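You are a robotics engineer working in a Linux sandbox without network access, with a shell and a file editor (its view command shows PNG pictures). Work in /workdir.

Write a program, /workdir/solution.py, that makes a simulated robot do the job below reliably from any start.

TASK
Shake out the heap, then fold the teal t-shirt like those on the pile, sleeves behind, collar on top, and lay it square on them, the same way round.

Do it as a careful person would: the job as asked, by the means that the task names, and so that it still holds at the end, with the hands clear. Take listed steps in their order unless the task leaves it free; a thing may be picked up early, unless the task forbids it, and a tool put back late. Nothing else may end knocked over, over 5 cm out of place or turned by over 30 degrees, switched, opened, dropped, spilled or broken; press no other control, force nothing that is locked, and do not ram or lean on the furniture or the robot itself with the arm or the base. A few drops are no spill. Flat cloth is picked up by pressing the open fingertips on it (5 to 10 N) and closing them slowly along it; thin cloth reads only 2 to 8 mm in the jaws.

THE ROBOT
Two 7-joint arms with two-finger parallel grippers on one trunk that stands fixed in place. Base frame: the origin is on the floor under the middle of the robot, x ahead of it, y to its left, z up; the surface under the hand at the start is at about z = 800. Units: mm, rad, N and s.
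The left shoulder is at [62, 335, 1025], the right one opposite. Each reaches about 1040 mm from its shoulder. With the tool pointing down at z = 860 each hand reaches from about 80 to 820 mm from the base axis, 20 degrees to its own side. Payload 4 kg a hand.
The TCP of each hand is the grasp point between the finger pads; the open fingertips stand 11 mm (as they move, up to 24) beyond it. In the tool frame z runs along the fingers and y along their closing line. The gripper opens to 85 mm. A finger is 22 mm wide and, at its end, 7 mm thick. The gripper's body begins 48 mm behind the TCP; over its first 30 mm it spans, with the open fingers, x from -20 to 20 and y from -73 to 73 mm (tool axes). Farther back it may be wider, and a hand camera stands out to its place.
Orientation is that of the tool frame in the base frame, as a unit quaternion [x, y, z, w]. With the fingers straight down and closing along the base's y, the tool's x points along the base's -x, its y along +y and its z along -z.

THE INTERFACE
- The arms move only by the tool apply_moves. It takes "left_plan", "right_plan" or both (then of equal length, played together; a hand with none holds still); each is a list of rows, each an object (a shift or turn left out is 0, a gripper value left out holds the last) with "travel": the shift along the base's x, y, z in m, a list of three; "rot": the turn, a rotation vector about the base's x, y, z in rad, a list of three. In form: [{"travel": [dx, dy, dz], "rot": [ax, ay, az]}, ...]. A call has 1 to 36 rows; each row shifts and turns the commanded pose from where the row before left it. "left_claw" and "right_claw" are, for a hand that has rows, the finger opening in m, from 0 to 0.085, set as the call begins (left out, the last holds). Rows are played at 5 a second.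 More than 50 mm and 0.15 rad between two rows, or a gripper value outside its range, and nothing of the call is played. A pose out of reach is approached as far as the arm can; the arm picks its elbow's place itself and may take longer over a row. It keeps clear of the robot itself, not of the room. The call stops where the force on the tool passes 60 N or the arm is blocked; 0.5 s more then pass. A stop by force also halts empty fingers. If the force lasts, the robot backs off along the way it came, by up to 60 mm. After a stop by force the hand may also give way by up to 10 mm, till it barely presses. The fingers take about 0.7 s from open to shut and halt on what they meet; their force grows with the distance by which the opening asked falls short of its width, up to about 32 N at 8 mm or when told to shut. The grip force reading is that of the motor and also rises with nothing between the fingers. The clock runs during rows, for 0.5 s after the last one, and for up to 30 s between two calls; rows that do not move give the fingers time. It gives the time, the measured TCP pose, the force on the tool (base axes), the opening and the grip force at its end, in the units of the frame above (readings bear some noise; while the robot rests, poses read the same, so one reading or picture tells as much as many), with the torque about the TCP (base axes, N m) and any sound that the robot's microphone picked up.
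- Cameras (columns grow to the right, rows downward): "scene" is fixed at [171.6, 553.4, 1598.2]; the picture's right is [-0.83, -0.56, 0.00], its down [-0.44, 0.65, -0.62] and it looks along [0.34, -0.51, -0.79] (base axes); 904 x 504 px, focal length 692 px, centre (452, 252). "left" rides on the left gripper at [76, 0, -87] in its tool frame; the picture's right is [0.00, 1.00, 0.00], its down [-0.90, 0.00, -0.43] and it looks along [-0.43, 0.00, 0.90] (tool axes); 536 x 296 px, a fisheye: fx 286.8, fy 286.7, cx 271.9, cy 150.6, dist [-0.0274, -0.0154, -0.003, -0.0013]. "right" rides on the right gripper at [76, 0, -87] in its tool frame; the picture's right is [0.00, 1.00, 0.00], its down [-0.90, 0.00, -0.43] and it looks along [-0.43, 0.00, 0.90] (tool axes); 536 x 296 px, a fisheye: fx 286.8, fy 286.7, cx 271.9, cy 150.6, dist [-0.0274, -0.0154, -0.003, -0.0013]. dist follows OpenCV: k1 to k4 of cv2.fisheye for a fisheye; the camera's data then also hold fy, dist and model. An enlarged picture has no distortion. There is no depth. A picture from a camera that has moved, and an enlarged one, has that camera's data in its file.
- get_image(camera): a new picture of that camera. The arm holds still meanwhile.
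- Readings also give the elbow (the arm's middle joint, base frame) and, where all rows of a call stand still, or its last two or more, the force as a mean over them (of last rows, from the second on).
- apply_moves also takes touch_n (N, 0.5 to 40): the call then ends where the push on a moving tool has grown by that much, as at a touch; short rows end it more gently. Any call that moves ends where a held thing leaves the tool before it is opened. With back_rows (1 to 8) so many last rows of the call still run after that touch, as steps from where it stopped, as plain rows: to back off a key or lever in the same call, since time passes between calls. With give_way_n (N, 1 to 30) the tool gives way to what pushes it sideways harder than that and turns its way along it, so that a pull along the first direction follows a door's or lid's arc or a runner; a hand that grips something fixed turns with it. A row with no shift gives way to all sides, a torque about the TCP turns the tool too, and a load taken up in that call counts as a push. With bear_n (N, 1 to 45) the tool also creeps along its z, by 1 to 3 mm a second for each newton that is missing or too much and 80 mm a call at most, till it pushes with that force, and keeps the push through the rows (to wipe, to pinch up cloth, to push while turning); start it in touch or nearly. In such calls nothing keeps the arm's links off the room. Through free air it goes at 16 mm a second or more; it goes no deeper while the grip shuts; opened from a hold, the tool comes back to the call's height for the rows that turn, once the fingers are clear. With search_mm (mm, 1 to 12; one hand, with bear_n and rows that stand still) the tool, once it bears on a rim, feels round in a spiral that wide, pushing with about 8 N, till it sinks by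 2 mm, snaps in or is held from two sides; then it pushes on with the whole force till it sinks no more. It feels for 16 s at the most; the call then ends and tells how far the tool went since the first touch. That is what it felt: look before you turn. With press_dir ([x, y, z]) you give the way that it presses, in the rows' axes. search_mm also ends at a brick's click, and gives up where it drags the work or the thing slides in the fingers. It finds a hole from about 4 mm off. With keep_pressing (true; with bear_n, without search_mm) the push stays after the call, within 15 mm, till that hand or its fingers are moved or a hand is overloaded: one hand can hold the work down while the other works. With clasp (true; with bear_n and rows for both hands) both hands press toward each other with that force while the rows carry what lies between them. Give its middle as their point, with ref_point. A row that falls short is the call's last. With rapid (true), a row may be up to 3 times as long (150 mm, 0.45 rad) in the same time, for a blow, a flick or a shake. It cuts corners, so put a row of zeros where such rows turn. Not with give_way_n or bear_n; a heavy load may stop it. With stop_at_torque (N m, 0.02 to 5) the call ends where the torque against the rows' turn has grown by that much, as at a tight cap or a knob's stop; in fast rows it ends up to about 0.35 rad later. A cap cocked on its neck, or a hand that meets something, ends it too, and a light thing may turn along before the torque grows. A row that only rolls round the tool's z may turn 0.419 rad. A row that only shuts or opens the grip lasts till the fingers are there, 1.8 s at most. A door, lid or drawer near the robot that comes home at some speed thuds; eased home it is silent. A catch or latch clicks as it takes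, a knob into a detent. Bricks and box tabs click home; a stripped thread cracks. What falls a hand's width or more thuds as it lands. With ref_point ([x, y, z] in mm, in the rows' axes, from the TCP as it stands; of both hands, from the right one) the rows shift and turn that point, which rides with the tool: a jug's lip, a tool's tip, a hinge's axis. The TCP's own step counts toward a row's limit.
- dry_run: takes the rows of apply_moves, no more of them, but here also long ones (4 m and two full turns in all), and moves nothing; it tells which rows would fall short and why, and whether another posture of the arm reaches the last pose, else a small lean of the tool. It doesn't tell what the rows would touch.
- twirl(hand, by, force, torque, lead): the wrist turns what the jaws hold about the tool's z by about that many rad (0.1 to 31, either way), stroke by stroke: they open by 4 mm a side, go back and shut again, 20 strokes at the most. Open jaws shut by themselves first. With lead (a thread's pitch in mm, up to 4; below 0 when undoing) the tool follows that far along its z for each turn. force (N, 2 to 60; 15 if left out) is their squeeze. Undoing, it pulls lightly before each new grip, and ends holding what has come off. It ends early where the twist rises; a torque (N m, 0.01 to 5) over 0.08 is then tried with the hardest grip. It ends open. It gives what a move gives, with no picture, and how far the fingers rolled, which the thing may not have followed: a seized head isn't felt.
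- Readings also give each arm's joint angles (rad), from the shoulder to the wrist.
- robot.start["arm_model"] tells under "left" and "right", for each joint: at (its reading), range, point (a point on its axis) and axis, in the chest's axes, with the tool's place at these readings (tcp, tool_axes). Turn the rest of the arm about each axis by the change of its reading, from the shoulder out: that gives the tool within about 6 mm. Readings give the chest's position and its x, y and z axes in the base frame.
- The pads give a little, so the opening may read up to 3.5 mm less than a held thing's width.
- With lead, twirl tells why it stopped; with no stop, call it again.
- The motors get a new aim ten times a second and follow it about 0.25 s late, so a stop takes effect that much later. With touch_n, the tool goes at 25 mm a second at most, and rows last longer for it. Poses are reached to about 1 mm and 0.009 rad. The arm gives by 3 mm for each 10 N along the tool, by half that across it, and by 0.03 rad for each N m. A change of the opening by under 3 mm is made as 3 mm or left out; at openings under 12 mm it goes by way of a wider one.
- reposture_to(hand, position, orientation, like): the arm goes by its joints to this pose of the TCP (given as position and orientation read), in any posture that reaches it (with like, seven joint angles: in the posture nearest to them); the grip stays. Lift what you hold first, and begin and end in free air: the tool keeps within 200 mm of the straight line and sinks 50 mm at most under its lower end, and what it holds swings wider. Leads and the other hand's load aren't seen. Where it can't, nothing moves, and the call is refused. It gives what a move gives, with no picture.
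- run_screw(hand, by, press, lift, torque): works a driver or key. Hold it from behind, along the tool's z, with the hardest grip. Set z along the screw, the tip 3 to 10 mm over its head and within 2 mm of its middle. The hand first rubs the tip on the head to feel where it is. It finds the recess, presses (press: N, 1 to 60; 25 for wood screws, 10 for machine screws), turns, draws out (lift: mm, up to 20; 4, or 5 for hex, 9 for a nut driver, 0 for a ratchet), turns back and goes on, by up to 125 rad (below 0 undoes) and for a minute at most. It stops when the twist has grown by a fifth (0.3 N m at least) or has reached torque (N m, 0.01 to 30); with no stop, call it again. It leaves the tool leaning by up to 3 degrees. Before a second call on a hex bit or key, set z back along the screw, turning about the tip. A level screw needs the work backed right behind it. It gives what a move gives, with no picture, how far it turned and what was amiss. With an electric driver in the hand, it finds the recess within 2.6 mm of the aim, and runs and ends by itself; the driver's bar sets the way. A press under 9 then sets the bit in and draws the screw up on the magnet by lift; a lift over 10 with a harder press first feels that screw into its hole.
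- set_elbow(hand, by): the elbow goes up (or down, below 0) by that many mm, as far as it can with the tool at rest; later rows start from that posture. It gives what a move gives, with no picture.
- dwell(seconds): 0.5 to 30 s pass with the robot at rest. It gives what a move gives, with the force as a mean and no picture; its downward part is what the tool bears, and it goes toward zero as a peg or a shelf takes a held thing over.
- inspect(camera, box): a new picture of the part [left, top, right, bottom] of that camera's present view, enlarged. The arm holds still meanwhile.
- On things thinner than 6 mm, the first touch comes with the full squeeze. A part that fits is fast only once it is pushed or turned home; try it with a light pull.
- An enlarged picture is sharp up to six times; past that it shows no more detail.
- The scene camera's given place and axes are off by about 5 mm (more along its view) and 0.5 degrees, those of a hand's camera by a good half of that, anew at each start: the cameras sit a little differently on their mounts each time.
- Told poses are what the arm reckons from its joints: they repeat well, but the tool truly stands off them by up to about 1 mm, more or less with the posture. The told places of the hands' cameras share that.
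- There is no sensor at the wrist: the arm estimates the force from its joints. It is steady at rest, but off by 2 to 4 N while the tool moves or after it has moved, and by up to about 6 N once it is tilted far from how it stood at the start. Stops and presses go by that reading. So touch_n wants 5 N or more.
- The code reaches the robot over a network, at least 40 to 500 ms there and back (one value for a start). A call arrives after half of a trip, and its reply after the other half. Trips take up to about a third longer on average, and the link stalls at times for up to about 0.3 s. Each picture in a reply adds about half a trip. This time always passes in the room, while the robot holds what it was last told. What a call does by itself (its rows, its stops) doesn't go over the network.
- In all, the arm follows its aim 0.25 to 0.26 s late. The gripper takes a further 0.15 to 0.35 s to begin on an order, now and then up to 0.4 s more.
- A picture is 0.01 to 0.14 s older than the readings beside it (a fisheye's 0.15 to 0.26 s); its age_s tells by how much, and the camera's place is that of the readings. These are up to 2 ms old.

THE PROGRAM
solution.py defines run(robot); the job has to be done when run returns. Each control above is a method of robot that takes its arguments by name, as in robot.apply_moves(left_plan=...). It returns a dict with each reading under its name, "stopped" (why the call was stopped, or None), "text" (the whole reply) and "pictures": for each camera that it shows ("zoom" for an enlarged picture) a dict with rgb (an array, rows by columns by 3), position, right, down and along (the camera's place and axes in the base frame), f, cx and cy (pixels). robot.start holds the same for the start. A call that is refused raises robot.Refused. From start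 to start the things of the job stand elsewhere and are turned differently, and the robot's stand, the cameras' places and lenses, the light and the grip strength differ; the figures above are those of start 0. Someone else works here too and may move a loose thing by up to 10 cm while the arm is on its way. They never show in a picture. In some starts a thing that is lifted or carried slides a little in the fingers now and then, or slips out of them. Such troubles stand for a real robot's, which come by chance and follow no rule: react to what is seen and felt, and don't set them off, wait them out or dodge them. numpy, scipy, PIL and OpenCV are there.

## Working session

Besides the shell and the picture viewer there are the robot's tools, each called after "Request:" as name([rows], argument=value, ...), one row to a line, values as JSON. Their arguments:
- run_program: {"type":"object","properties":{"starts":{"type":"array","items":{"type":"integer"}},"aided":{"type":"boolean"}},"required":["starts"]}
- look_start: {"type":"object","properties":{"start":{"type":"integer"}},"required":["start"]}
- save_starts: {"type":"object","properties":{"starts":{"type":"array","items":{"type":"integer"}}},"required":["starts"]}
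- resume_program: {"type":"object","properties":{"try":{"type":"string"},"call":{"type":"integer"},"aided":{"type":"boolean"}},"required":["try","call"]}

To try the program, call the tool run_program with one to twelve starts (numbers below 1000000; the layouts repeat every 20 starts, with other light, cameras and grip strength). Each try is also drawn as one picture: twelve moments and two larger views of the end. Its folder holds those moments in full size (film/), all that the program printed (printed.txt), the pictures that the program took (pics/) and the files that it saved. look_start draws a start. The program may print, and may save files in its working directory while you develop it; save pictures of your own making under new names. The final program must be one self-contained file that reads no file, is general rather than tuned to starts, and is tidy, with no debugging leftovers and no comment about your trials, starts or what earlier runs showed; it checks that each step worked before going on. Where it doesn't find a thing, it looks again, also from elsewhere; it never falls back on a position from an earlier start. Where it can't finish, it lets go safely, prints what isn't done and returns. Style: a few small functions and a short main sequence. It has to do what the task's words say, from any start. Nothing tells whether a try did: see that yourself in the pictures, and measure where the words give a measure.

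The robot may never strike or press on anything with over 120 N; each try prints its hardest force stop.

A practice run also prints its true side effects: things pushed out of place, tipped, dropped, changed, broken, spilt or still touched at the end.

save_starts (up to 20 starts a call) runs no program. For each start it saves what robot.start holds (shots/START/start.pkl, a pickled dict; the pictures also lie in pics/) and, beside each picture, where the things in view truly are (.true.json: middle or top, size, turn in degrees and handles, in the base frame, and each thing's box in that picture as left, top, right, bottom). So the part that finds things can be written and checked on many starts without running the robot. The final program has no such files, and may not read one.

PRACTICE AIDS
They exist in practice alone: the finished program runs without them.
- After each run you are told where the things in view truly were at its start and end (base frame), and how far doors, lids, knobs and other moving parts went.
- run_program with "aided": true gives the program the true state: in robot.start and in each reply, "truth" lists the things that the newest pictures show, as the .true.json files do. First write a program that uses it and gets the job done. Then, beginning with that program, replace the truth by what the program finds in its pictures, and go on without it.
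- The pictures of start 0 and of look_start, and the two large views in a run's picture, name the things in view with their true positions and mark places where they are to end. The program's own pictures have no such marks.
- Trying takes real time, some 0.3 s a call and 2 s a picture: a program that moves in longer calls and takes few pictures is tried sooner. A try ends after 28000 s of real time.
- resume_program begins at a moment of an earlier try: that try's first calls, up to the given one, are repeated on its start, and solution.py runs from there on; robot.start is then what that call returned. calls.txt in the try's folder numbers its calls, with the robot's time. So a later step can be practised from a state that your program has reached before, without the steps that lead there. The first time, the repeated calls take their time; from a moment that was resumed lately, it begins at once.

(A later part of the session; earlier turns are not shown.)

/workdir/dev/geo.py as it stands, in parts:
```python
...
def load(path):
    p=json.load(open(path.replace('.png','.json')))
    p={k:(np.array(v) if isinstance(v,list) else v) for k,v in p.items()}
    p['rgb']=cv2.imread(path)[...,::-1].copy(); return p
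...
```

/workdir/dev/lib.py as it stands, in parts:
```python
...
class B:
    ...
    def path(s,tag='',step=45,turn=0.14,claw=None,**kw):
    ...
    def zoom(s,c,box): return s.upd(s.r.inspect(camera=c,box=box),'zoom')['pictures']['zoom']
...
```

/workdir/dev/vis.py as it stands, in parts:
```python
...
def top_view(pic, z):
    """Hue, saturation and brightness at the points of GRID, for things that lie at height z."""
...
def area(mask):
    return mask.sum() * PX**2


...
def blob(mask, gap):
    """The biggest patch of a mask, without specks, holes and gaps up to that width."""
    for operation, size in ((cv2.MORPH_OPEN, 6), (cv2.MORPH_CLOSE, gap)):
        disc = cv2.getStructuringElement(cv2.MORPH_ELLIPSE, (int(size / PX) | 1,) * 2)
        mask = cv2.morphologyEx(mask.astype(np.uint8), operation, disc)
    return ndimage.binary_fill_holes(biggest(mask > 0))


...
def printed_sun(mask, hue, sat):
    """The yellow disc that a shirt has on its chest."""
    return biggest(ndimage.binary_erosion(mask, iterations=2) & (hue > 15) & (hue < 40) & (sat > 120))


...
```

```bash
cd /workdir; cat dev/t8.py dev/fake.py dev/t6.py dev/t15.py dev/t18.py dev/t19.py dev/t13.py; ls; ls tries 2>/dev/null | tail -30
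```

```text
import sys,glob,os; sys.path.insert(0,'/workdir/dev'); sys.path.insert(0,'/workdir')
from geo import load,save
from fake import Fake
import solution
from solution import *
os.chdir('/tmp')
def lg(*a):
    if a and str(a[0]).startswith('#') and len(sys.argv)>1: print(str(a[0])[:170])
    solution._LOG.append("")
    if a and not str(a[0]).startswith(('#',' ')): print(*a)
solution.log=lg; solution.close_view=lambda a:None; P.update(cap=1e9,drag=30,aim=1.5,skew=12)
class F(Fake):
    seq=[7,72,90,103,116,135,129,132,162]
    def inspect(s,camera,box):
        return dict(s.s,pictures={'zoom':load(f'/workdir/runs/011_start5/pics/{s.seq.pop(0):03d}_zoom.png')})
solution.shake_out=lambda *a:None; Shirt.is_box=lambda *a:True
solution.check_pile=solution._check
solution._run(F(5))
import sys,pickle,os; sys.path.insert(0,'/workdir/dev'); sys.path.insert(0,'/workdir')
import numpy as np
from scipy.spatial.transform import Rotation as R
from geo import load
class Fake:
    fake=True
    class Refused(Exception): pass
    def __init__(s,k):
        s.start=pickle.load(open(f'/workdir/shots/{k}/start.pkl','rb')); s.s=dict(s.start); s.s['text']=''; s.s['stopped']=None
    def reposture_to(s,hand,position,orientation,like):
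        s.s[hand+'_position']=position; s.s[hand+'_orientation']=orientation; s.s[hand+'_joint angles']=like; return dict(s.s)
    def apply_moves(s,rapid=False,**a):
        m=3 if rapid else 1
        for h in ('left','right'):
            for r in a.get(h+'_plan',[]):
                assert np.linalg.norm(r['travel'])<=0.05*m and np.linalg.norm(r.get('rot',[0,0,0]))<=0.15*m,(r,m)
                s.s[h+'_position']=list(np.array(s.s[h+'_position'])+1000*np.array(r['travel']))
                s.s[h+'_orientation']=list((R.from_rotvec(r.get('rot',[0,0,0]))*R.from_quat(s.s[h+'_orientation'])).as_quat())
            if h+'_claw' in a: s.s[h+'_opening']=max(a[h+'_claw']*1000,2.5)
        s.s['time']+=0.2*len(a.get('left_plan',a.get('right_plan')))+0.7
        return dict(s.s)
    def inspect(s,camera,box):
        return dict(s.s,pictures={'zoom':load('/workdir/runs/004_start1/pics/'+('005' if camera=='left' or s.s['right_position'][1]>-250 else '006')+'_zoom.png')})
    def dwell(s,seconds): return dict(s.s)
    def get_image(s,camera): return dict(s.s)
if __name__=='__main__':
    import solution; os.chdir('/tmp'); solution.run(Fake(int(sys.argv[1])))
import sys,glob,os; sys.path.insert(0,'dev')
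from geo import *
T=[]
for s in sys.argv[2].split(','):
    fs=sorted(glob.glob(f'runs/{sys.argv[1]}_start{s}/pics/*zoom.png'))
    for f in fs:
        p=load(f); c=p['position']
        if c[1]<-100 and p['f']>400:
            im=ortho(p,865,x=(c[0]-135,c[0]+185),y=(c[1]-150,c[1]+150),s=0.7).copy()
            cv2.putText(im,s+':'+os.path.basename(f)[:3],(5,20),0,0.7,(255,255,255),2); T.append(im[:450,:420])
while len(T)%4: T.append(T[0]*0)
save('pics/v.png',np.vstack([np.hstack(T[i:i+4]) for i in range(0,len(T),4)]))
from PIL import Image
import glob, sys, numpy as np, cv2
T=[]
for s in sys.argv[2].split(','):
    f=sorted(glob.glob(f'/workdir/runs/{sys.argv[1]}_start{s}/film/*.png'))[-1]
    im=np.array(Image.open(f).convert('RGB'))
    hsv=cv2.cvtColor(im,cv2.COLOR_RGB2HSV).astype(int)
    m=(hsv[...,0]>65)&(hsv[...,0]<100)&(hsv[...,1]>90)&(hsv[...,2]>30)
    m=cv2.erode(m.astype(np.uint8),np.ones((3,3)))
    ys,xs=np.nonzero(m)
    if len(ys)>50:
        cy,cx=int(np.median(ys)),int(np.median(xs)); w=80
        im=np.pad(im,((w,w),(w,w),(0,0)))[cy+w-48:cy+w+64,cx:cx+2*w]
    c=cv2.resize(im,(480,336),interpolation=cv2.INTER_CUBIC); cv2.putText(c,s,(5,20),0,0.7,(255,255,255),2); T.append(c)
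while len(T)%4: T.append(T[0]*0)
Image.fromarray(np.vstack([np.hstack(T[i:i+4]) for i in range(0,len(T),4)])).save('/workdir/pics/w.png')
import sys,glob,os,re; sys.path.insert(0,'dev'); sys.path.insert(0,'.')
from geo import load,save
from solution import *
def pr(p,z):
    hue,sat,val=top_view(p,z)
    red=((hue < 9) | (hue > 168)) & (sat > 110) & (val > 40) & (GRID[..., 0] > 290)
    face=blob(red, 14)
    m=ndimage.binary_erosion(face,iterations=3)&~red&(val>np.median(val[face]))
    return GRID[m].mean(0),area(m),GRID[face].mean(0),area(face)
for d in sorted(glob.glob('runs/01[467]_start*')):
    fs=[f for f in sorted(glob.glob(d+'/pics/*zoom.png'))]
    ps=[load(f) for f in fs]
    for a,b in zip(ps,ps[1:]):
        if abs(a['position'][1]+180)<15 and abs(b['position'][1]+320)<15 and a['f']<400:
            low,high=(pr(a,z)[0][1]-pr(b,z)[0][1] for z in (800,850))
            z=800+50*low/(low-high)
            low,high=(pr(a,z)[2][1]-pr(b,z)[2][1] for z in (800,850))
            z2=800+50*low/(low-high)
            A,B=pr(a,z),pr(b,z)
            print(d[5:],round(z,1),round(z2,1),np.round(A[0]-A[2]),np.round(B[0]-B[2]),A[1],B[1],A[3],B[3])
import sys,glob,os; sys.path.insert(0,'dev')
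from geo import *
# pairs strip, bundle, pile
T=[]
for s in sys.argv[2].split(','):
    fs=sorted(glob.glob(f'runs/{sys.argv[1]}_start{s}/pics/*zoom.png')); ps=[load(f) for f in fs]
    for i,p in enumerate(ps):
        c=p['position']
        if c[1]<-100 and p['f']>400:
            L=[q for q in ps[:i] if q['position'][1]>100 and q['f']>400][-2:]
            a=ortho(L[0],812,x=(385,645),y=(-40,430),s=1.0)[:260,:470]; b=ortho(L[1],818,x=(385,645),y=(-40,230),s=1.0)[:260,:270]
            im=ortho(p,865,x=(c[0]-105,c[0]+155),y=(c[1]-125,c[1]+125),s=1.0)[:260,:250]
            t=np.hstack([a,b,np.rot90(im,-1)[:, :260] if 0 else im]).copy()
            cv2.putText(t,s+':'+os.path.basename(fs[i])[:3],(5,20),0,0.7,(255,255,255),2); T.append(t)
while len(T)%2: T.append(T[0]*0)
save('pics/v.png',np.vstack([np.hstack(T[i:i+2]) for i in range(0,len(T),2)]))
import sys; sys.path.insert(0,'/workdir'); sys.path.insert(0,'/workdir/dev')
import solution as S
from solution import *
from fake import Fake
import os; os.chdir('/tmp'); S.log=lambda *a:S._LOG.append(''); S.debug_view=lambda a:None
P.update(cap=1e9,drag=int(sys.argv[1]),skew=int(sys.argv[2]))
def info(hand,pose):
    turn = orientation(pose); along = turn.apply([0, 0, 1])
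    arm = pose[:3] - WRIST * along - SHOULDER[hand]
    reach, ahead = np.linalg.norm(arm), heading(outward(hand, pose))
    at = np.arccos(np.clip((reach**2 + FOREARM**2 - UPPER_ARM**2) / (2 * reach * FOREARM),-1,1))
    rise = np.arctan2(arm[2], arm[:2] @ ahead) - at
    bend = np.arccos(np.r_[np.cos(rise) * ahead, np.sin(rise)] @ along)
    x, _, z = (pose[:3] + turn.apply(TOOL_PARTS)).T + PART_RADII
    return round(reach), round(bend,2), round(rise - np.arctan2(along[2], along[:2] @ ahead),2), round(np.max(x - SHELF_X - 3 * np.maximum(SHELF_Z - z, 0)))
for c,turn in (((526,205),-93),((494,200),-97),((540,190),-88)):
  for pm,pt in (((481,-321),10),((481,-321),-10),((442,-166),-10),((442,-300),10),((475,-166),10)):
    arms=Arms(Fake(5)); arms.unwind()
    S.lower_grips=lambda *a:[(np.array(c)+turned((0,s*72),turn),heading(turn)) for s in (1,-1)]
    bad={}
    m=Load.move
    def mv(self,stations,step=BRISK):
        for i,st in enumerate(subdivided(self.last,stations)):
            e=self.eased(st)
            if e[4]!=st[4]: bad['pitch',tuple(np.round(st).astype(int).tolist())]=(e[4],)
            for h in HANDS:
                p=self.pose(h,e)
                if not comfortable(h,p): bad[h,tuple(np.round(st).astype(int).tolist())]=info(h,p)
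        m(self,stations,step)
    Load.move=mv
    lay_on_pile(arms,pick_up(arms,None,(0,0,turn)),Pile(np.array(pm,float),pt,None,None,842),212)
    Load.move=m
    if pm==(481,-321) and pt==10: print(np.round(arms.pose('left')),np.round(arms.pose('right')))
    print(c,pm,pt,[(k[0][0],k[1],tuple(map(float,v))) for k,v in bad.items()])
dev
pics
runs
shots
solution.py
start0
```

```bash
cd /workdir; cat dev/geo.py | head -50; ls runs | tail -40 | tr '\n' ' '; cat runs/017_start38/log.txt | grep -v '^#\|^  ' | head -60
```

```text
import numpy as np, cv2, json, pickle
def project(pic, P):
    d=np.asarray(P,float)-np.asarray(pic['position'])
    x,y,z=d@np.asarray(pic['right']),d@np.asarray(pic['down']),d@np.asarray(pic['along'])
    if pic.get('model')=='fisheye':
        r=np.hypot(x,y)+1e-9; t=np.arctan2(r,z); k=pic['dist']
        td=t*(1+k[0]*t**2+k[1]*t**4+k[2]*t**6+k[3]*t**8)
        td=np.where(t<1.3,td,50)
        return np.stack([pic['cx']+pic['f']*td*x/r,pic['cy']+pic['fy']*td*y/r],-1)
    z=np.where(z>1,z,1e-3)
    return np.stack([pic['cx']+pic['f']*x/z,pic['cy']+pic['f']*y/z],-1)
def ray(pic,uv):
    uv=np.asarray(uv,float)
    x=(uv[...,0]-pic['cx'])/pic['f']; y=(uv[...,1]-pic['cy'])/pic.get('fy',pic['f'])
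    if pic.get('model')=='fisheye':
        td=np.hypot(x,y)+1e-9; t=td.copy(); k=pic['dist']
        for _ in range(12): t=td/(1+k[0]*t**2+k[1]*t**4+k[2]*t**6+k[3]*t**8)
        x,y,z=np.sin(t)*x/td,np.sin(t)*y/td,np.cos(t)
    else: z=np.ones_like(x)
    d=x[...,None]*np.asarray(pic['right'])+y[...,None]*np.asarray(pic['down'])+z[...,None]*np.asarray(pic['along'])
    return d/np.linalg.norm(d,axis=-1,keepdims=True)
def onplane(pic,uv,z=800):
    d=ray(pic,uv); p=np.asarray(pic['position'])
    return p+d*((z-p[2])/d[...,2])[...,None]
def ortho(pic,z=800,x=(150,1000),y=(-800,800),s=1.0):
    X,Y=np.meshgrid(np.arange(x[1],x[0],-s),np.arange(y[1],y[0],-s),indexing='ij')
    uv=project(pic,np.stack([X,Y,np.full_like(X,z)],-1)).astype(np.float32)
    return cv2.remap(pic['rgb'],uv[...,0],uv[...,1],cv2.INTER_LINEAR)
def grid(im,x=(150,1000),y=(-800,800),s=1.0,step=100):
    im=im.copy()
    for gx in range(-2000,2000,step):
        r=int((x[1]-gx)/s)
        if 0<=r<im.shape[0]: cv2.line(im,(0,r),(im.shape[1],r),(255,255,255),1); cv2.putText(im,str(gx),(2,r-2),0,0.4,(255,255,0),1)
    for gy in range(-2000,2000,step):
        c=int((y[1]-gy)/s)
        if 0<=c<im.shape[1]: cv2.line(im,(c,0),(c,im.shape[0]),(255,255,255),1); cv2.putText(im,str(gy),(c+2,12),0,0.4,(255,255,0),1)
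    return im
def load(path):
    p=json.load(open(path.replace('.png','.json')))
    p={k:(np.array(v) if isinstance(v,list) else v) for k,v in p.items()}
    p['rgb']=cv2.imread(path)[...,::-1].copy(); return p
def save(name,im): cv2.imwrite(name,np.ascontiguousarray(im[...,::-1]))
def tri(pics,uvs):
    A=np.zeros((3,3));b=np.zeros(3)
    for p,u in zip(pics,uvs):
        d=ray(p,u);M=np.eye(3)-np.outer(d,d);A+=M;b+=M@p['position']
    return np.linalg.solve(A,b)
014_start6 014_start7 014_start8 014_start9 015_start0 015_start1 015_start10 015_start11 015_start2 015_start3 015_start4 015_start5 015_start6 015_start7 015_start8 015_start9 016_start0 016_start1 016_start14 016_start19 016_start2 016_start3 016_start4 016_start5 016_start6 016_start7 016_start8 016_start9 017_start22 017_start26 017_start28 017_start30 017_start31 017_start32 017_start33 017_start35 017_start36 017_start37 017_start38 017_start39 0 {'cap': 660, 'scoop': 56, 'wipe': 30, 'drag': 15, 'aim': 0, 'skew': 12}
FIT 27644 False 0.198 [396. 121. 190.]
OP shake_out right 7.5
SPAN 192 3.5
SPAN 455 3.5
STRETCHED 514
FIT 89060 False 0.622 [563. 162. 219.]
CREASED 0.959 [591. 154. 220.   0. 124.]
OP spread 278 301 2.3 2.3
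TAUT 328 306
FIT 135576 False 0.93 [527.  77. 274.]
OP spread 308 329 2.3 2.3
TAUT 357 335
FIT 140548 False 0.956 [519.  76. 272.]
FOLD 1 [92. 82.] [261.  97.] 2.0 2.3
FIRST 0.967 [535.  76. 273. 362.  86.]
FOLD -1 [102.  72.] [221. 126.] 2.9 3.2
STRIP [507.  79. 266.] [428. 179.] 0.892
HEM [368. 353.] 3.5 6.7
BUNDLE [509.  80. 270.] [210. 184.] 0.934
PILE [[445.2, -249.7], -0.6, [224.6, 187.0], [435.0, -248.6], 843.4]
PICK 8.4 7.5 [[440.0, 175.0], [574.0, 175.0]]
LIFTED 8.1 7.5
CHECK [[-34.0, 14.0], [20.0, -1.0]] [211. 200.] 0.856 452.0 [-23. -10.]
BAD the shirt is not square on the pile
TROUBLE 305 again
FIT 46016 True 0.328 [ 330. -258.  190.]
OP shake_out right 5.2
SPAN 293 4.3
SPAN 455 3.2
STRETCHED 501
FIT 83732 False 0.594 [573. 134. 220.]
CREASED 0.908 [615. 120. 223.   2. 121.]
OP spread 258 284 2.3 2.3
TAUT 307 285
FIT 134872 False 0.929 [541.  84. 277.]
OP spread 308 332 2.3 2.3
TAUT 356 334
FIT 138988 False 0.961 [516.  70. 270.]
FOLD 1 [92. 82.] [253. 104.] 2.0 2.3
FIRST 0.971 [531.  75. 270. 360.  80.]
FOLD -1 [102.  84.] [217. 110.] 2.9 3.5
STRIP [502.  75. 267.] [424. 181.] 0.93
HEM [349. 368.] 5.2 4.3
BUNDLE [496.  74. 270.] [206. 180.] 0.928
PILE [[445.2, -248.7], -0.6, [224.6, 189.0], [434.7, -248.3], 842.7]
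PICK 8.7 7.5 [[428.0, 165.0], [564.0, 169.0]]
LIFTED 8.1 7.2
CHECK [[-9.0, 11.0], [1.0, -13.0]] [217. 187.] 0.882 256.0 [-0. -0.]
GOOD 594
Traceback (most recent call last):
RuntimeError: enough
```

```bash
cd /workdir; ls runs | grep ^017 | sed 's/017_start//' | tr '\n' ','; python dev/t6.py 017 $(ls runs | grep ^017_start | sed 's/017_start//' | tr '\n' ',' | sed 's/,$//')
```

```text
22,26,28,30,31,32,33,35,36,37,38,39,
```

View /workdir/pics/v.png

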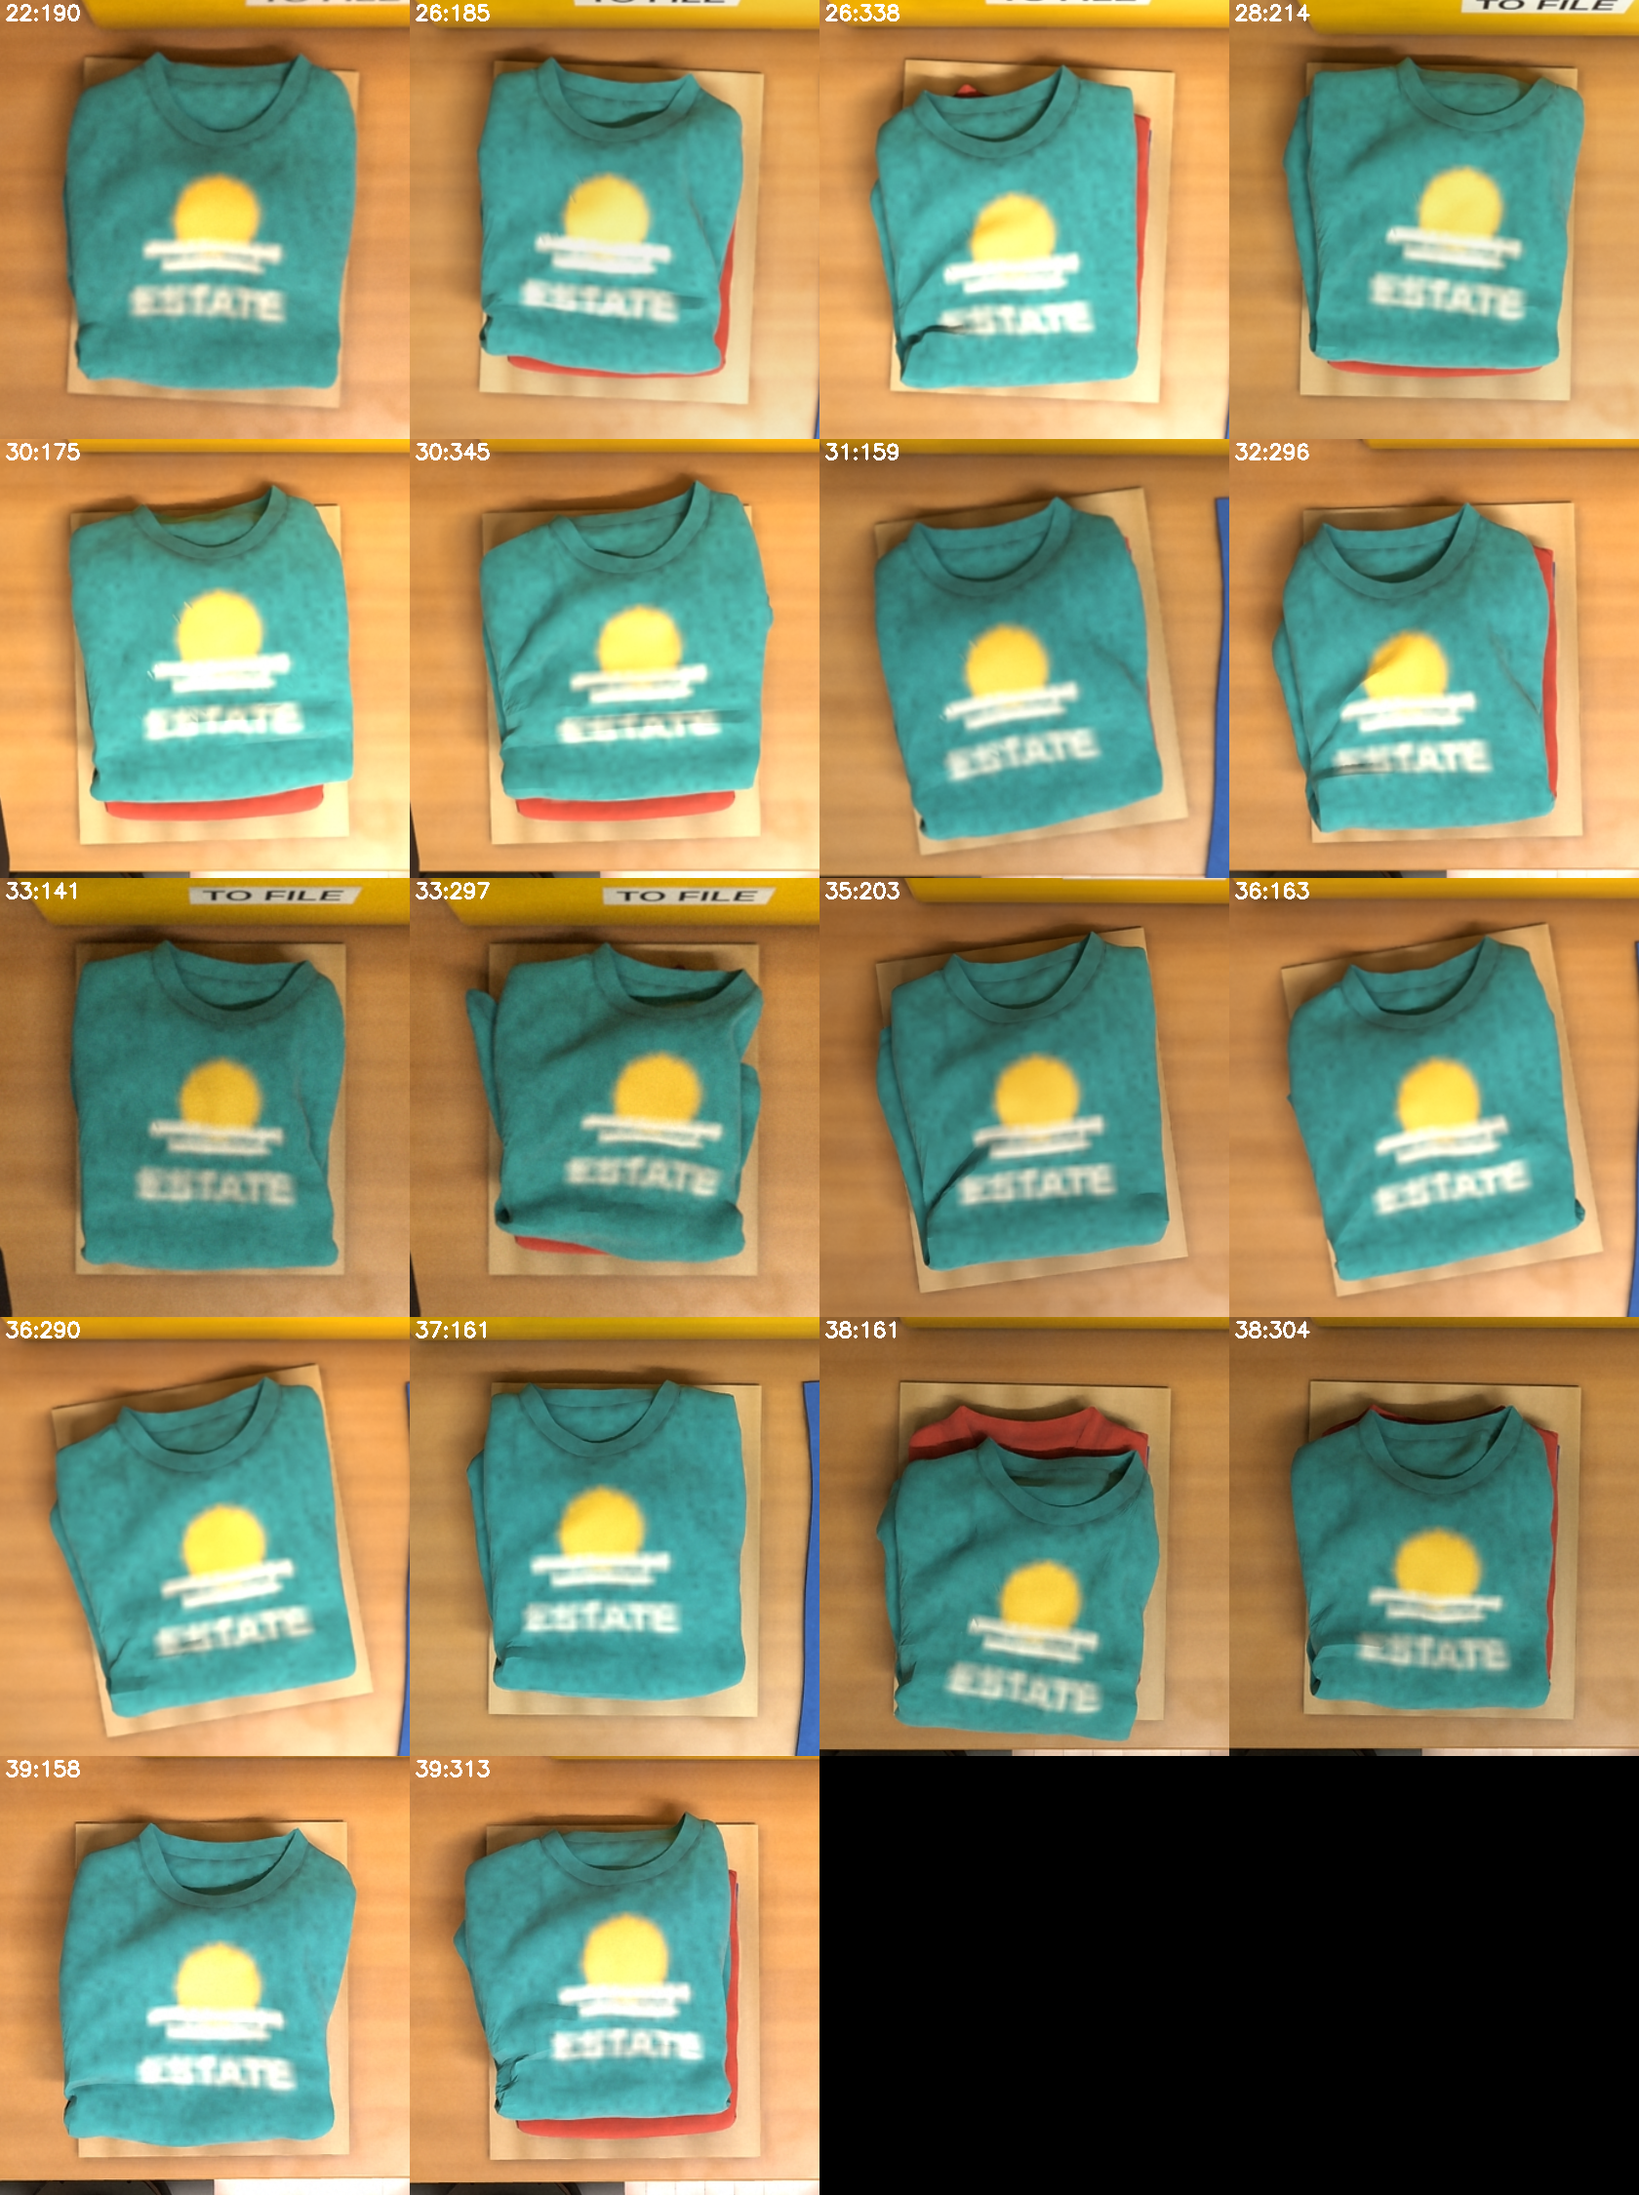

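```bash
cd /workdir; for d in runs/017_start*; do echo == $d; grep -E "^[0-9]+ \{|CHECK|BAD|GOOD|TROUBLE|BUNDLE|STRIP|PILE" $d/log.txt | cut -c1-150; done
```

```text
== runs/017_start22
4 {'cap': 660, 'scoop': 56, 'wipe': 30, 'drag': 15, 'aim': 0, 'skew': 12}
STRIP [508.  81. 269.] [424. 191.] 0.911
BUNDLE [510.  86. 269.] [221. 198.] 0.897
PILE [[466.6, -244.5], -2.2, [227.2, 189.5], [457.1, -242.5], 846.5]
CHECK [[14.0, 9.0], [-4.0, 8.0]] [237. 206.] 0.896 16.0 [27. -8.]
BAD the shirt does not lie smooth on the pile
TROUBLE 353 again
== runs/017_start26
1 {'cap': 660, 'scoop': 56, 'wipe': 30, 'drag': 30, 'aim': 0, 'skew': 12}
STRIP [515.  83. 261.] [431. 181.] 0.895
BUNDLE [513.  89. 265.] [213. 181.] 0.911
PILE [[462.8, -300.2], -2.3, [228.6, 191.1], [460.5, -298.0], 831.2]
CHECK [[11.0, 9.0], [-14.0, -7.0]] [226. 193.] 0.873 252.0 [27. 13.]
BAD the shirt does not lie smooth on the pile
TROUBLE 303 again
STRIP [518.  73. 269.] [431. 181.] 0.905
BUNDLE [518.  83. 275.] [207. 183.] 0.943
PILE [[461.5, -298.9], -1.2, [223.1, 185.1], [460.6, -296.0], 845.1]
CHECK [[7.0, 19.0], [-0.0, -13.0]] [230. 191.] 0.847 388.0 [10. 12.]
GOOD 577
== runs/017_start28
0 {'cap': 660, 'scoop': 56, 'wipe': 30, 'drag': 15, 'aim': 0, 'skew': 12}
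STRIP [517.  78. 268.] [435. 187.] 0.905
BUNDLE [519.  90. 270.] [212. 186.] 0.956
PILE [[468.0, -251.0], 0.0, [226.0, 188.0], [460.6, -248.6], 840.4]
CHECK [[11.0, 15.0], [-17.0, 11.0]] [220. 214.] 0.857 20.0 [ 28. -21.]
BAD the shirt is not square on the pile
TROUBLE 361 again
== runs/017_start30
10 {'cap': 660, 'scoop': 56, 'wipe': 30, 'drag': 15, 'aim': 1.5, 'skew': 0}
STRIP [519.  91. 268.] [420. 195.] 0.905
BUNDLE [520. 103. 268.] [220. 196.] 0.912
PILE [[449.5, -265.6], 3.1, [233.3, 195.7], [443.6, -261.8], 820.1]
CHECK [[19.0, 1.0], [-22.0, 9.0]] [230. 206.] 0.884 76.0 [ 45. -12.]
BAD the shirt is not square on the pile
TROUBLE 304 again
STRIP [496.  79. 268.] [425. 184.] 0.921
BUNDLE [497.  91. 269.] [216. 191.] 0.906
PILE [[448.8, -264.4], 2.3, [233.0, 195.6], [443.3, -260.9], 819.5]
CHECK [[26.0, 2.0], [-23.0, 20.0]] [236. 217.] 0.845 140.0 [ 28. -18.]
BAD the shirt is not square on the pile
== runs/017_start31
0 {'cap': 660, 'scoop': 56, 'wipe': 30, 'drag': 15, 'aim': 0, 'skew': 12}
STRIP [514.  79. 266.] [431. 187.] 0.898
BUNDLE [514.  92. 266.] [217. 189.] 0.923
PILE [[451.2, -313.6], 9.6, [225.5, 185.8], [441.8, -314.0], 844.2]
CHECK [[5.0, 9.0], [-2.0, -5.0]] [229. 190.] 0.901 212.0 [16. 17.]
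GOOD 261
TROUBLE 261 again
STRIP [495.  75. 267.] [426. 178.] 0.923
BUNDLE [494.  82. 270.] [220. 181.] 0.917
PILE [[451.6, -313.8], 9.5, [225.8, 186.4], [441.6, -314.3], 843.5]
== runs/017_start32
3 {'cap': 660, 'scoop': 56, 'wipe': 30, 'drag': 30, 'aim': 1.5, 'skew': 12}
STRIP [554.  75. 271.] [436. 180.] 0.925
BUNDLE [555.  80. 270.] [218. 180.] 0.921
PILE [[445.1, -211.1], 1.6, [225.4, 188.8], [435.9, -211.0], 843.1]
CHECK [[8.0, 22.0], [-3.0, -16.0]] [230. 195.] 0.859 444.0 [13. 22.]
BAD the shirt is not square on the pile
== runs/017_start33
0 {'cap': 660, 'scoop': 56, 'wipe': 30, 'drag': 15, 'aim': 0, 'skew': 12}
STRIP [539.  81. 269.] [440. 195.] 0.915
BUNDLE [533.  90. 267.] [227. 197.] 0.903
PILE [[474.2, -285.2], 0.6, [226.6, 187.2], [465.4, -284.4], 838.5]
CHECK [[9.0, 3.0], [-0.0, 6.0]] [235. 197.] 0.893 240.0 [ 20. -11.]
GOOD 224
TROUBLE 224 again
STRIP [515.  90. 267.] [433. 171.] 0.936
BUNDLE [506.  97. 271.] [212. 181.] 0.91
PILE [[475.0, -284.5], 0.0, [224.0, 187.0], [465.8, -283.9], 838.9]
CHECK [[7.0, 15.0], [-5.0, 10.0]] [226. 212.] 0.809 524.0 [ 24. -29.]
BAD the shirt is not square on the pile
== runs/017_start35
0 {'cap': 660, 'scoop': 56, 'wipe': 30, 'drag': 15, 'aim': 0, 'skew': 12}
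STRIP [509.  77. 267.] [431. 180.] 0.892
BUNDLE [512.  85. 271.] [211. 185.] 0.925
PILE [[455.5, -246.9], 8.7, [226.9, 190.0], [445.8, -246.8], 840.8]
CHECK [[5.0, 10.0], [-7.0, 5.0]] [225. 206.] 0.881 348.0 [23. -5.]
GOOD 368
TROUBLE 368 again
STRIP [509.  74. 268.] [429. 181.] 0.92
BUNDLE [509.  73. 271.] [213. 183.] 0.93
== runs/017_start36
0 {'cap': 660, 'scoop': 56, 'wipe': 30, 'drag': 15, 'aim': 0, 'skew': 12}
STRIP [498.  70. 264.] [440. 185.] 0.901
BUNDLE [496.  82. 264.] [217. 188.] 0.889
PILE [[455.1, -309.4], 11.1, [226.8, 187.6], [445.8, -310.2], 841.8]
CHECK [[1.0, 10.0], [-4.0, -1.0]] [224. 197.] 0.888 384.0 [19.  2.]
GOOD 332
TROUBLE 332 again
STRIP [509.  76. 268.] [432. 186.] 0.894
BUNDLE [512.  84. 272.] [210. 186.] 0.938
PILE [[455.1, -308.9], 11.1, [227.1, 187.9], [446.0, -309.7], 841.0]
CHECK [[-0.0, 13.0], [-6.0, 5.0]] [221. 207.] 0.875 140.0 [16. -9.]
GOOD 611
== runs/017_start37
0 {'cap': 660, 'scoop': 56, 'wipe': 30, 'drag': 15, 'aim': 0, 'skew': 12}
STRIP [528.  71. 267.] [430. 178.] 0.942
BUNDLE [524.  84. 268.] [217. 182.] 0.929
PILE [[456.5, -319.5], 0.0, [225.0, 187.0], [447.4, -318.7], 842.5]
CHECK [[7.0, 16.0], [-6.0, -5.0]] [226. 198.] 0.902 92.0 [28. 13.]
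BAD the shirt does not lie smooth on the pile
TROUBLE 316 again
== runs/017_start38
0 {'cap': 660, 'scoop': 56, 'wipe': 30, 'drag': 15, 'aim': 0, 'skew': 12}
STRIP [507.  79. 266.] [428. 179.] 0.892
BUNDLE [509.  80. 270.] [210. 184.] 0.934
PILE [[445.2, -249.7], -0.6, [224.6, 187.0], [435.0, -248.6], 843.4]
CHECK [[-34.0, 14.0], [20.0, -1.0]] [211. 200.] 0.856 452.0 [-23. -10.]
BAD the shirt is not square on the pile
TROUBLE 305 again
STRIP [502.  75. 267.] [424. 181.] 0.93
BUNDLE [496.  74. 270.] [206. 180.] 0.928
PILE [[445.2, -248.7], -0.6, [224.6, 189.0], [434.7, -248.3], 842.7]
CHECK [[-9.0, 11.0], [1.0, -13.0]] [217. 187.] 0.882 256.0 [-0. -0.]
GOOD 594
== runs/017_start39
0 {'cap': 660, 'scoop': 56, 'wipe': 30, 'drag': 15, 'aim': 0, 'skew': 12}
STRIP [507.  81. 267.] [422. 193.] 0.912
BUNDLE [508.  91. 269.] [213. 195.] 0.924
PILE [[444.0, -207.0], 0.0, [222.0, 188.0], [439.9, -205.9], 848.9]
CHECK [[5.0, 9.0], [-1.0, 9.0]] [226. 206.] 0.872 364.0 False
BAD the shirt does not lie smooth on the pile
TROUBLE 293 again
STRIP [528.  90. 270.] [428. 180.] 0.904
BUNDLE [525. 105. 271.] [210. 180.] 0.932
PILE [[445.6, -205.8], 1.2, [233.0, 195.2], [444.1, -203.0], 828.4]
CHECK [[13.0, 21.0], [-24.0, -14.0]] [222. 203.] 0.853 104.0 [37. -9.]
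BAD the shirt is not square on the pile
```

```bash
cd /workdir; cp dev/vis.py dev/vis017.py; cp dev/mot.py dev/mot017.py; cp dev/job.py dev/job017.py
cat > dev/t20.py <<'E'
import sys,glob,os; sys.path.insert(0,'dev')
from geo import load,save
exec(open('dev/vis017.py').read())
rows=[]
for f in sorted(glob.glob('runs/01[67]_start*/pics/*zoom.png')):
    p=load(f)
    if p['position'][1]<100 or p['f']>400: continue
    hue,sat,val=top_view(p,805)
    cloth=(hue > 62) & (hue < 101) & (sat > 60) & (val > 18)
    mask=blob(cloth,10)
    if area(mask)<8000: continue
    sun=printed_sun(mask,hue,sat)
    pr=ndimage.binary_erosion(mask,iterations=3)&~cloth&(val>np.median(val[mask]))
    rows.append((area(pr),area(sun),area(mask),f[5:]))
rows.sort()
print(len(rows), sum(r[0]==0 for r in rows))
for r in rows:
    if r[0]>40 or r[1]>40: print(r)
E
python dev/t20.py
```

```text
331 248
(np.float64(48.0), np.float64(0.0), np.float64(65400.0), '017_start35/pics/255_zoom.png')
(np.float64(108.0), np.float64(0.0), np.float64(38916.0), '017_start36/pics/187_zoom.png')
(np.float64(116.0), np.float64(0.0), np.float64(46168.0), '016_start2/pics/091_zoom.png')
(np.float64(116.0), np.float64(124.0), np.float64(56916.0), '017_start31/pics/227_zoom.png')
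(np.float64(124.0), np.float64(0.0), np.float64(59664.0), '017_start32/pics/059_zoom.png')
(np.float64(208.0), np.float64(0.0), np.float64(50532.0), '017_start35/pics/025_zoom.png')
(np.float64(352.0), np.float64(0.0), np.float64(58316.0), '017_start22/pics/242_zoom.png')
(np.float64(372.0), np.float64(1172.0), np.float64(39400.0), '016_start8/pics/025_zoom.png')
(np.float64(480.0), np.float64(224.0), np.float64(85356.0), '016_start19/pics/108_zoom.png')
(np.float64(500.0), np.float64(0.0), np.float64(70240.0), '016_start2/pics/076_zoom.png')
(np.float64(508.0), np.float64(0.0), np.float64(68252.0), '016_start6/pics/059_zoom.png')
(np.float64(764.0), np.float64(488.0), np.float64(79368.0), '016_start8/pics/125_zoom.png')
(np.float64(856.0), np.float64(0.0), np.float64(66188.0), '017_start22/pics/271_zoom.png')
(np.float64(892.0), np.float64(0.0), np.float64(48568.0), '016_start0/pics/025_zoom.png')
(np.float64(1040.0), np.float64(164.0), np.float64(36660.0), '016_start6/pics/025_zoom.png')
(np.float64(1536.0), np.float64(0.0), np.float64(45008.0), '017_start22/pics/025_zoom.png')
(np.float64(1580.0), np.float64(0.0), np.float64(47324.0), '017_start39/pics/025_zoom.png')
(np.float64(1612.0), np.float64(0.0), np.float64(63124.0), '017_start22/pics/059_zoom.png')
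(np.float64(1624.0), np.float64(0.0), np.float64(44516.0), '016_start9/pics/025_zoom.png')
(np.float64(1628.0), np.float64(1080.0), np.float64(64324.0), '016_start2/pics/108_zoom.png')
(np.float64(1672.0), np.float64(0.0), np.float64(59008.0), '017_start35/pics/059_zoom.png')
(np.float64(1700.0), np.float64(328.0), np.float64(38904.0), '017_start26/pics/024_zoom.png')
(np.float64(1708.0), np.float64(576.0), np.float64(76188.0), '016_start8/pics/060_zoom.png')
(np.float64(2108.0), np.float64(0.0), np.float64(43412.0), '017_start30/pics/025_zoom.png')
(np.float64(2164.0), np.float64(60.0), np.float64(49228.0), '017_start28/pics/024_zoom.png')
(np.float64(2284.0), np.float64(40.0), np.float64(62024.0), '016_start0/pics/059_zoom.png')
(np.float64(2376.0), np.float64(324.0), np.float64(67600.0), '017_start22/pics/300_zoom.png')
(np.float64(2396.0), np.float64(0.0), np.float64(111092.0), '016_start8/pics/141_zoom.png')
(np.float64(2460.0), np.float64(100.0), np.float64(46004.0), '016_start4/pics/025_zoom.png')
(np.float64(2528.0), np.float64(0.0), np.float64(46960.0), '016_start7/pics/025_zoom.png')
(np.float64(2584.0), np.float64(0.0), np.float64(62872.0), '017_start28/pics/058_zoom.png')
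(np.float64(3064.0), np.float64(280.0), np.float64(46080.0), '016_start2/pics/024_zoom.png')
(np.float64(3720.0), np.float64(1852.0), np.float64(75200.0), '017_start22/pics/327_zoom.png')
(np.float64(4564.0), np.float64(2060.0), np.float64(106912.0), '017_start32/pics/190_zoom.png')
(np.float64(5600.0), np.float64(1732.0), np.float64(56672.0), '017_start32/pics/025_zoom.png')
(np.float64(5712.0), np.float64(1716.0), np.float64(58632.0), '016_start19/pics/058_zoom.png')
(np.float64(6064.0), np.float64(1944.0), np.float64(87476.0), '017_start37/pics/273_zoom.png')
(np.float64(6080.0), np.float64(2004.0), np.float64(81124.0), '017_start35/pics/077_zoom.png')
(np.float64(6316.0), np.float64(2008.0), np.float64(116040.0), '017_start35/pics/096_zoom.png')
(np.float64(6348.0), np.float64(1680.0), np.float64(129544.0), '016_start19/pics/128_zoom.png')
(np.float64(6364.0), np.float64(1936.0), np.float64(56012.0), '016_start19/pics/024_zoom.png')
(np.float64(6432.0), np.float64(2008.0), np.float64(93704.0), '016_start2/pics/169_zoom.png')
(np.float64(6520.0), np.float64(1964.0), np.float64(129236.0), '017_start37/pics/289_zoom.png')
(np.float64(6528.0), np.float64(2064.0), np.float64(134552.0), '016_start4/pics/098_zoom.png')
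(np.float64(6616.0), np.float64(2132.0), np.float64(127680.0), '016_start4/pics/079_zoom.png')
(np.float64(6628.0), np.float64(1940.0), np.float64(130512.0), '016_start2/pics/187_zoom.png')
(np.float64(6828.0), np.float64(2144.0), np.float64(104480.0), '017_start22/pics/077_zoom.png')
(np.float64(6864.0), np.float64(2140.0), np.float64(142148.0), '017_start22/pics/096_zoom.png')
(np.float64(6952.0), np.float64(2084.0), np.float64(105316.0), '017_start32/pics/109_zoom.png')
(np.float64(7012.0), np.float64(1916.0), np.float64(138384.0), '017_start30/pics/080_zoom.png')
(np.float64(7172.0), np.float64(2132.0), np.float64(103992.0), '017_start30/pics/061_zoom.png')
(np.float64(7304.0), np.float64(2084.0), np.float64(138036.0), '017_start32/pics/127_zoom.png')
(np.float64(7380.0), np.float64(2092.0), np.float64(143960.0), '017_start32/pics/207_zoom.png')
(np.float64(7392.0), np.float64(2292.0), np.float64(50564.0), '017_start35/pics/204_zoom.png')
(np.float64(7400.0), np.float64(2080.0), np.float64(47720.0), '017_start38/pics/162_zoom.png')
(np.float64(7424.0), np.float64(1976.0), np.float64(49676.0), '017_start36/pics/164_zoom.png')
(np.float64(7472.0), np.float64(2032.0), np.float64(45220.0), '017_start38/pics/167_zoom.png')
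(np.float64(7496.0), np.float64(2228.0), np.float64(49648.0), '017_start35/pics/209_zoom.png')
(np.float64(7508.0), np.float64(2140.0), np.float64(50464.0), '017_start36/pics/291_zoom.png')
(np.float64(7788.0), np.float64(2724.0), np.float64(45816.0), '017_start38/pics/305_zoom.png')
(np.float64(7820.0), np.float64(2208.0), np.float64(48800.0), '017_start30/pics/346_zoom.png')
(np.float64(8052.0), np.float64(2248.0), np.float64(53196.0), '017_start31/pics/160_zoom.png')
(np.float64(8176.0), np.float64(2548.0), np.float64(55544.0), '017_start22/pics/191_zoom.png')
(np.float64(8260.0), np.float64(2528.0), np.float64(54856.0), '017_start22/pics/196_zoom.png')
(np.float64(8316.0), np.float64(1340.0), np.float64(48564.0), '017_start26/pics/339_zoom.png')
(np.float64(8524.0), np.float64(1220.0), np.float64(50164.0), '017_start28/pics/215_zoom.png')
(np.float64(8588.0), np.float64(244.0), np.float64(51732.0), '017_start39/pics/159_zoom.png')
(np.float64(8664.0), np.float64(1592.0), np.float64(45888.0), '017_start39/pics/314_zoom.png')
(np.float64(8668.0), np.float64(2756.0), np.float64(51284.0), '017_start32/pics/297_zoom.png')
(np.float64(8692.0), np.float64(1340.0), np.float64(49828.0), '017_start28/pics/221_zoom.png')
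(np.float64(8716.0), np.float64(2596.0), np.float64(52080.0), '017_start37/pics/162_zoom.png')
(np.float64(8764.0), np.float64(492.0), np.float64(51056.0), '017_start39/pics/164_zoom.png')
(np.float64(8840.0), np.float64(2420.0), np.float64(46708.0), '017_start30/pics/176_zoom.png')
(np.float64(9044.0), np.float64(348.0), np.float64(42656.0), '017_start30/pics/181_zoom.png')
(np.float64(9132.0), np.float64(1152.0), np.float64(48404.0), '017_start26/pics/186_zoom.png')
(np.float64(9252.0), np.float64(3332.0), np.float64(52772.0), '017_start33/pics/142_zoom.png')
```

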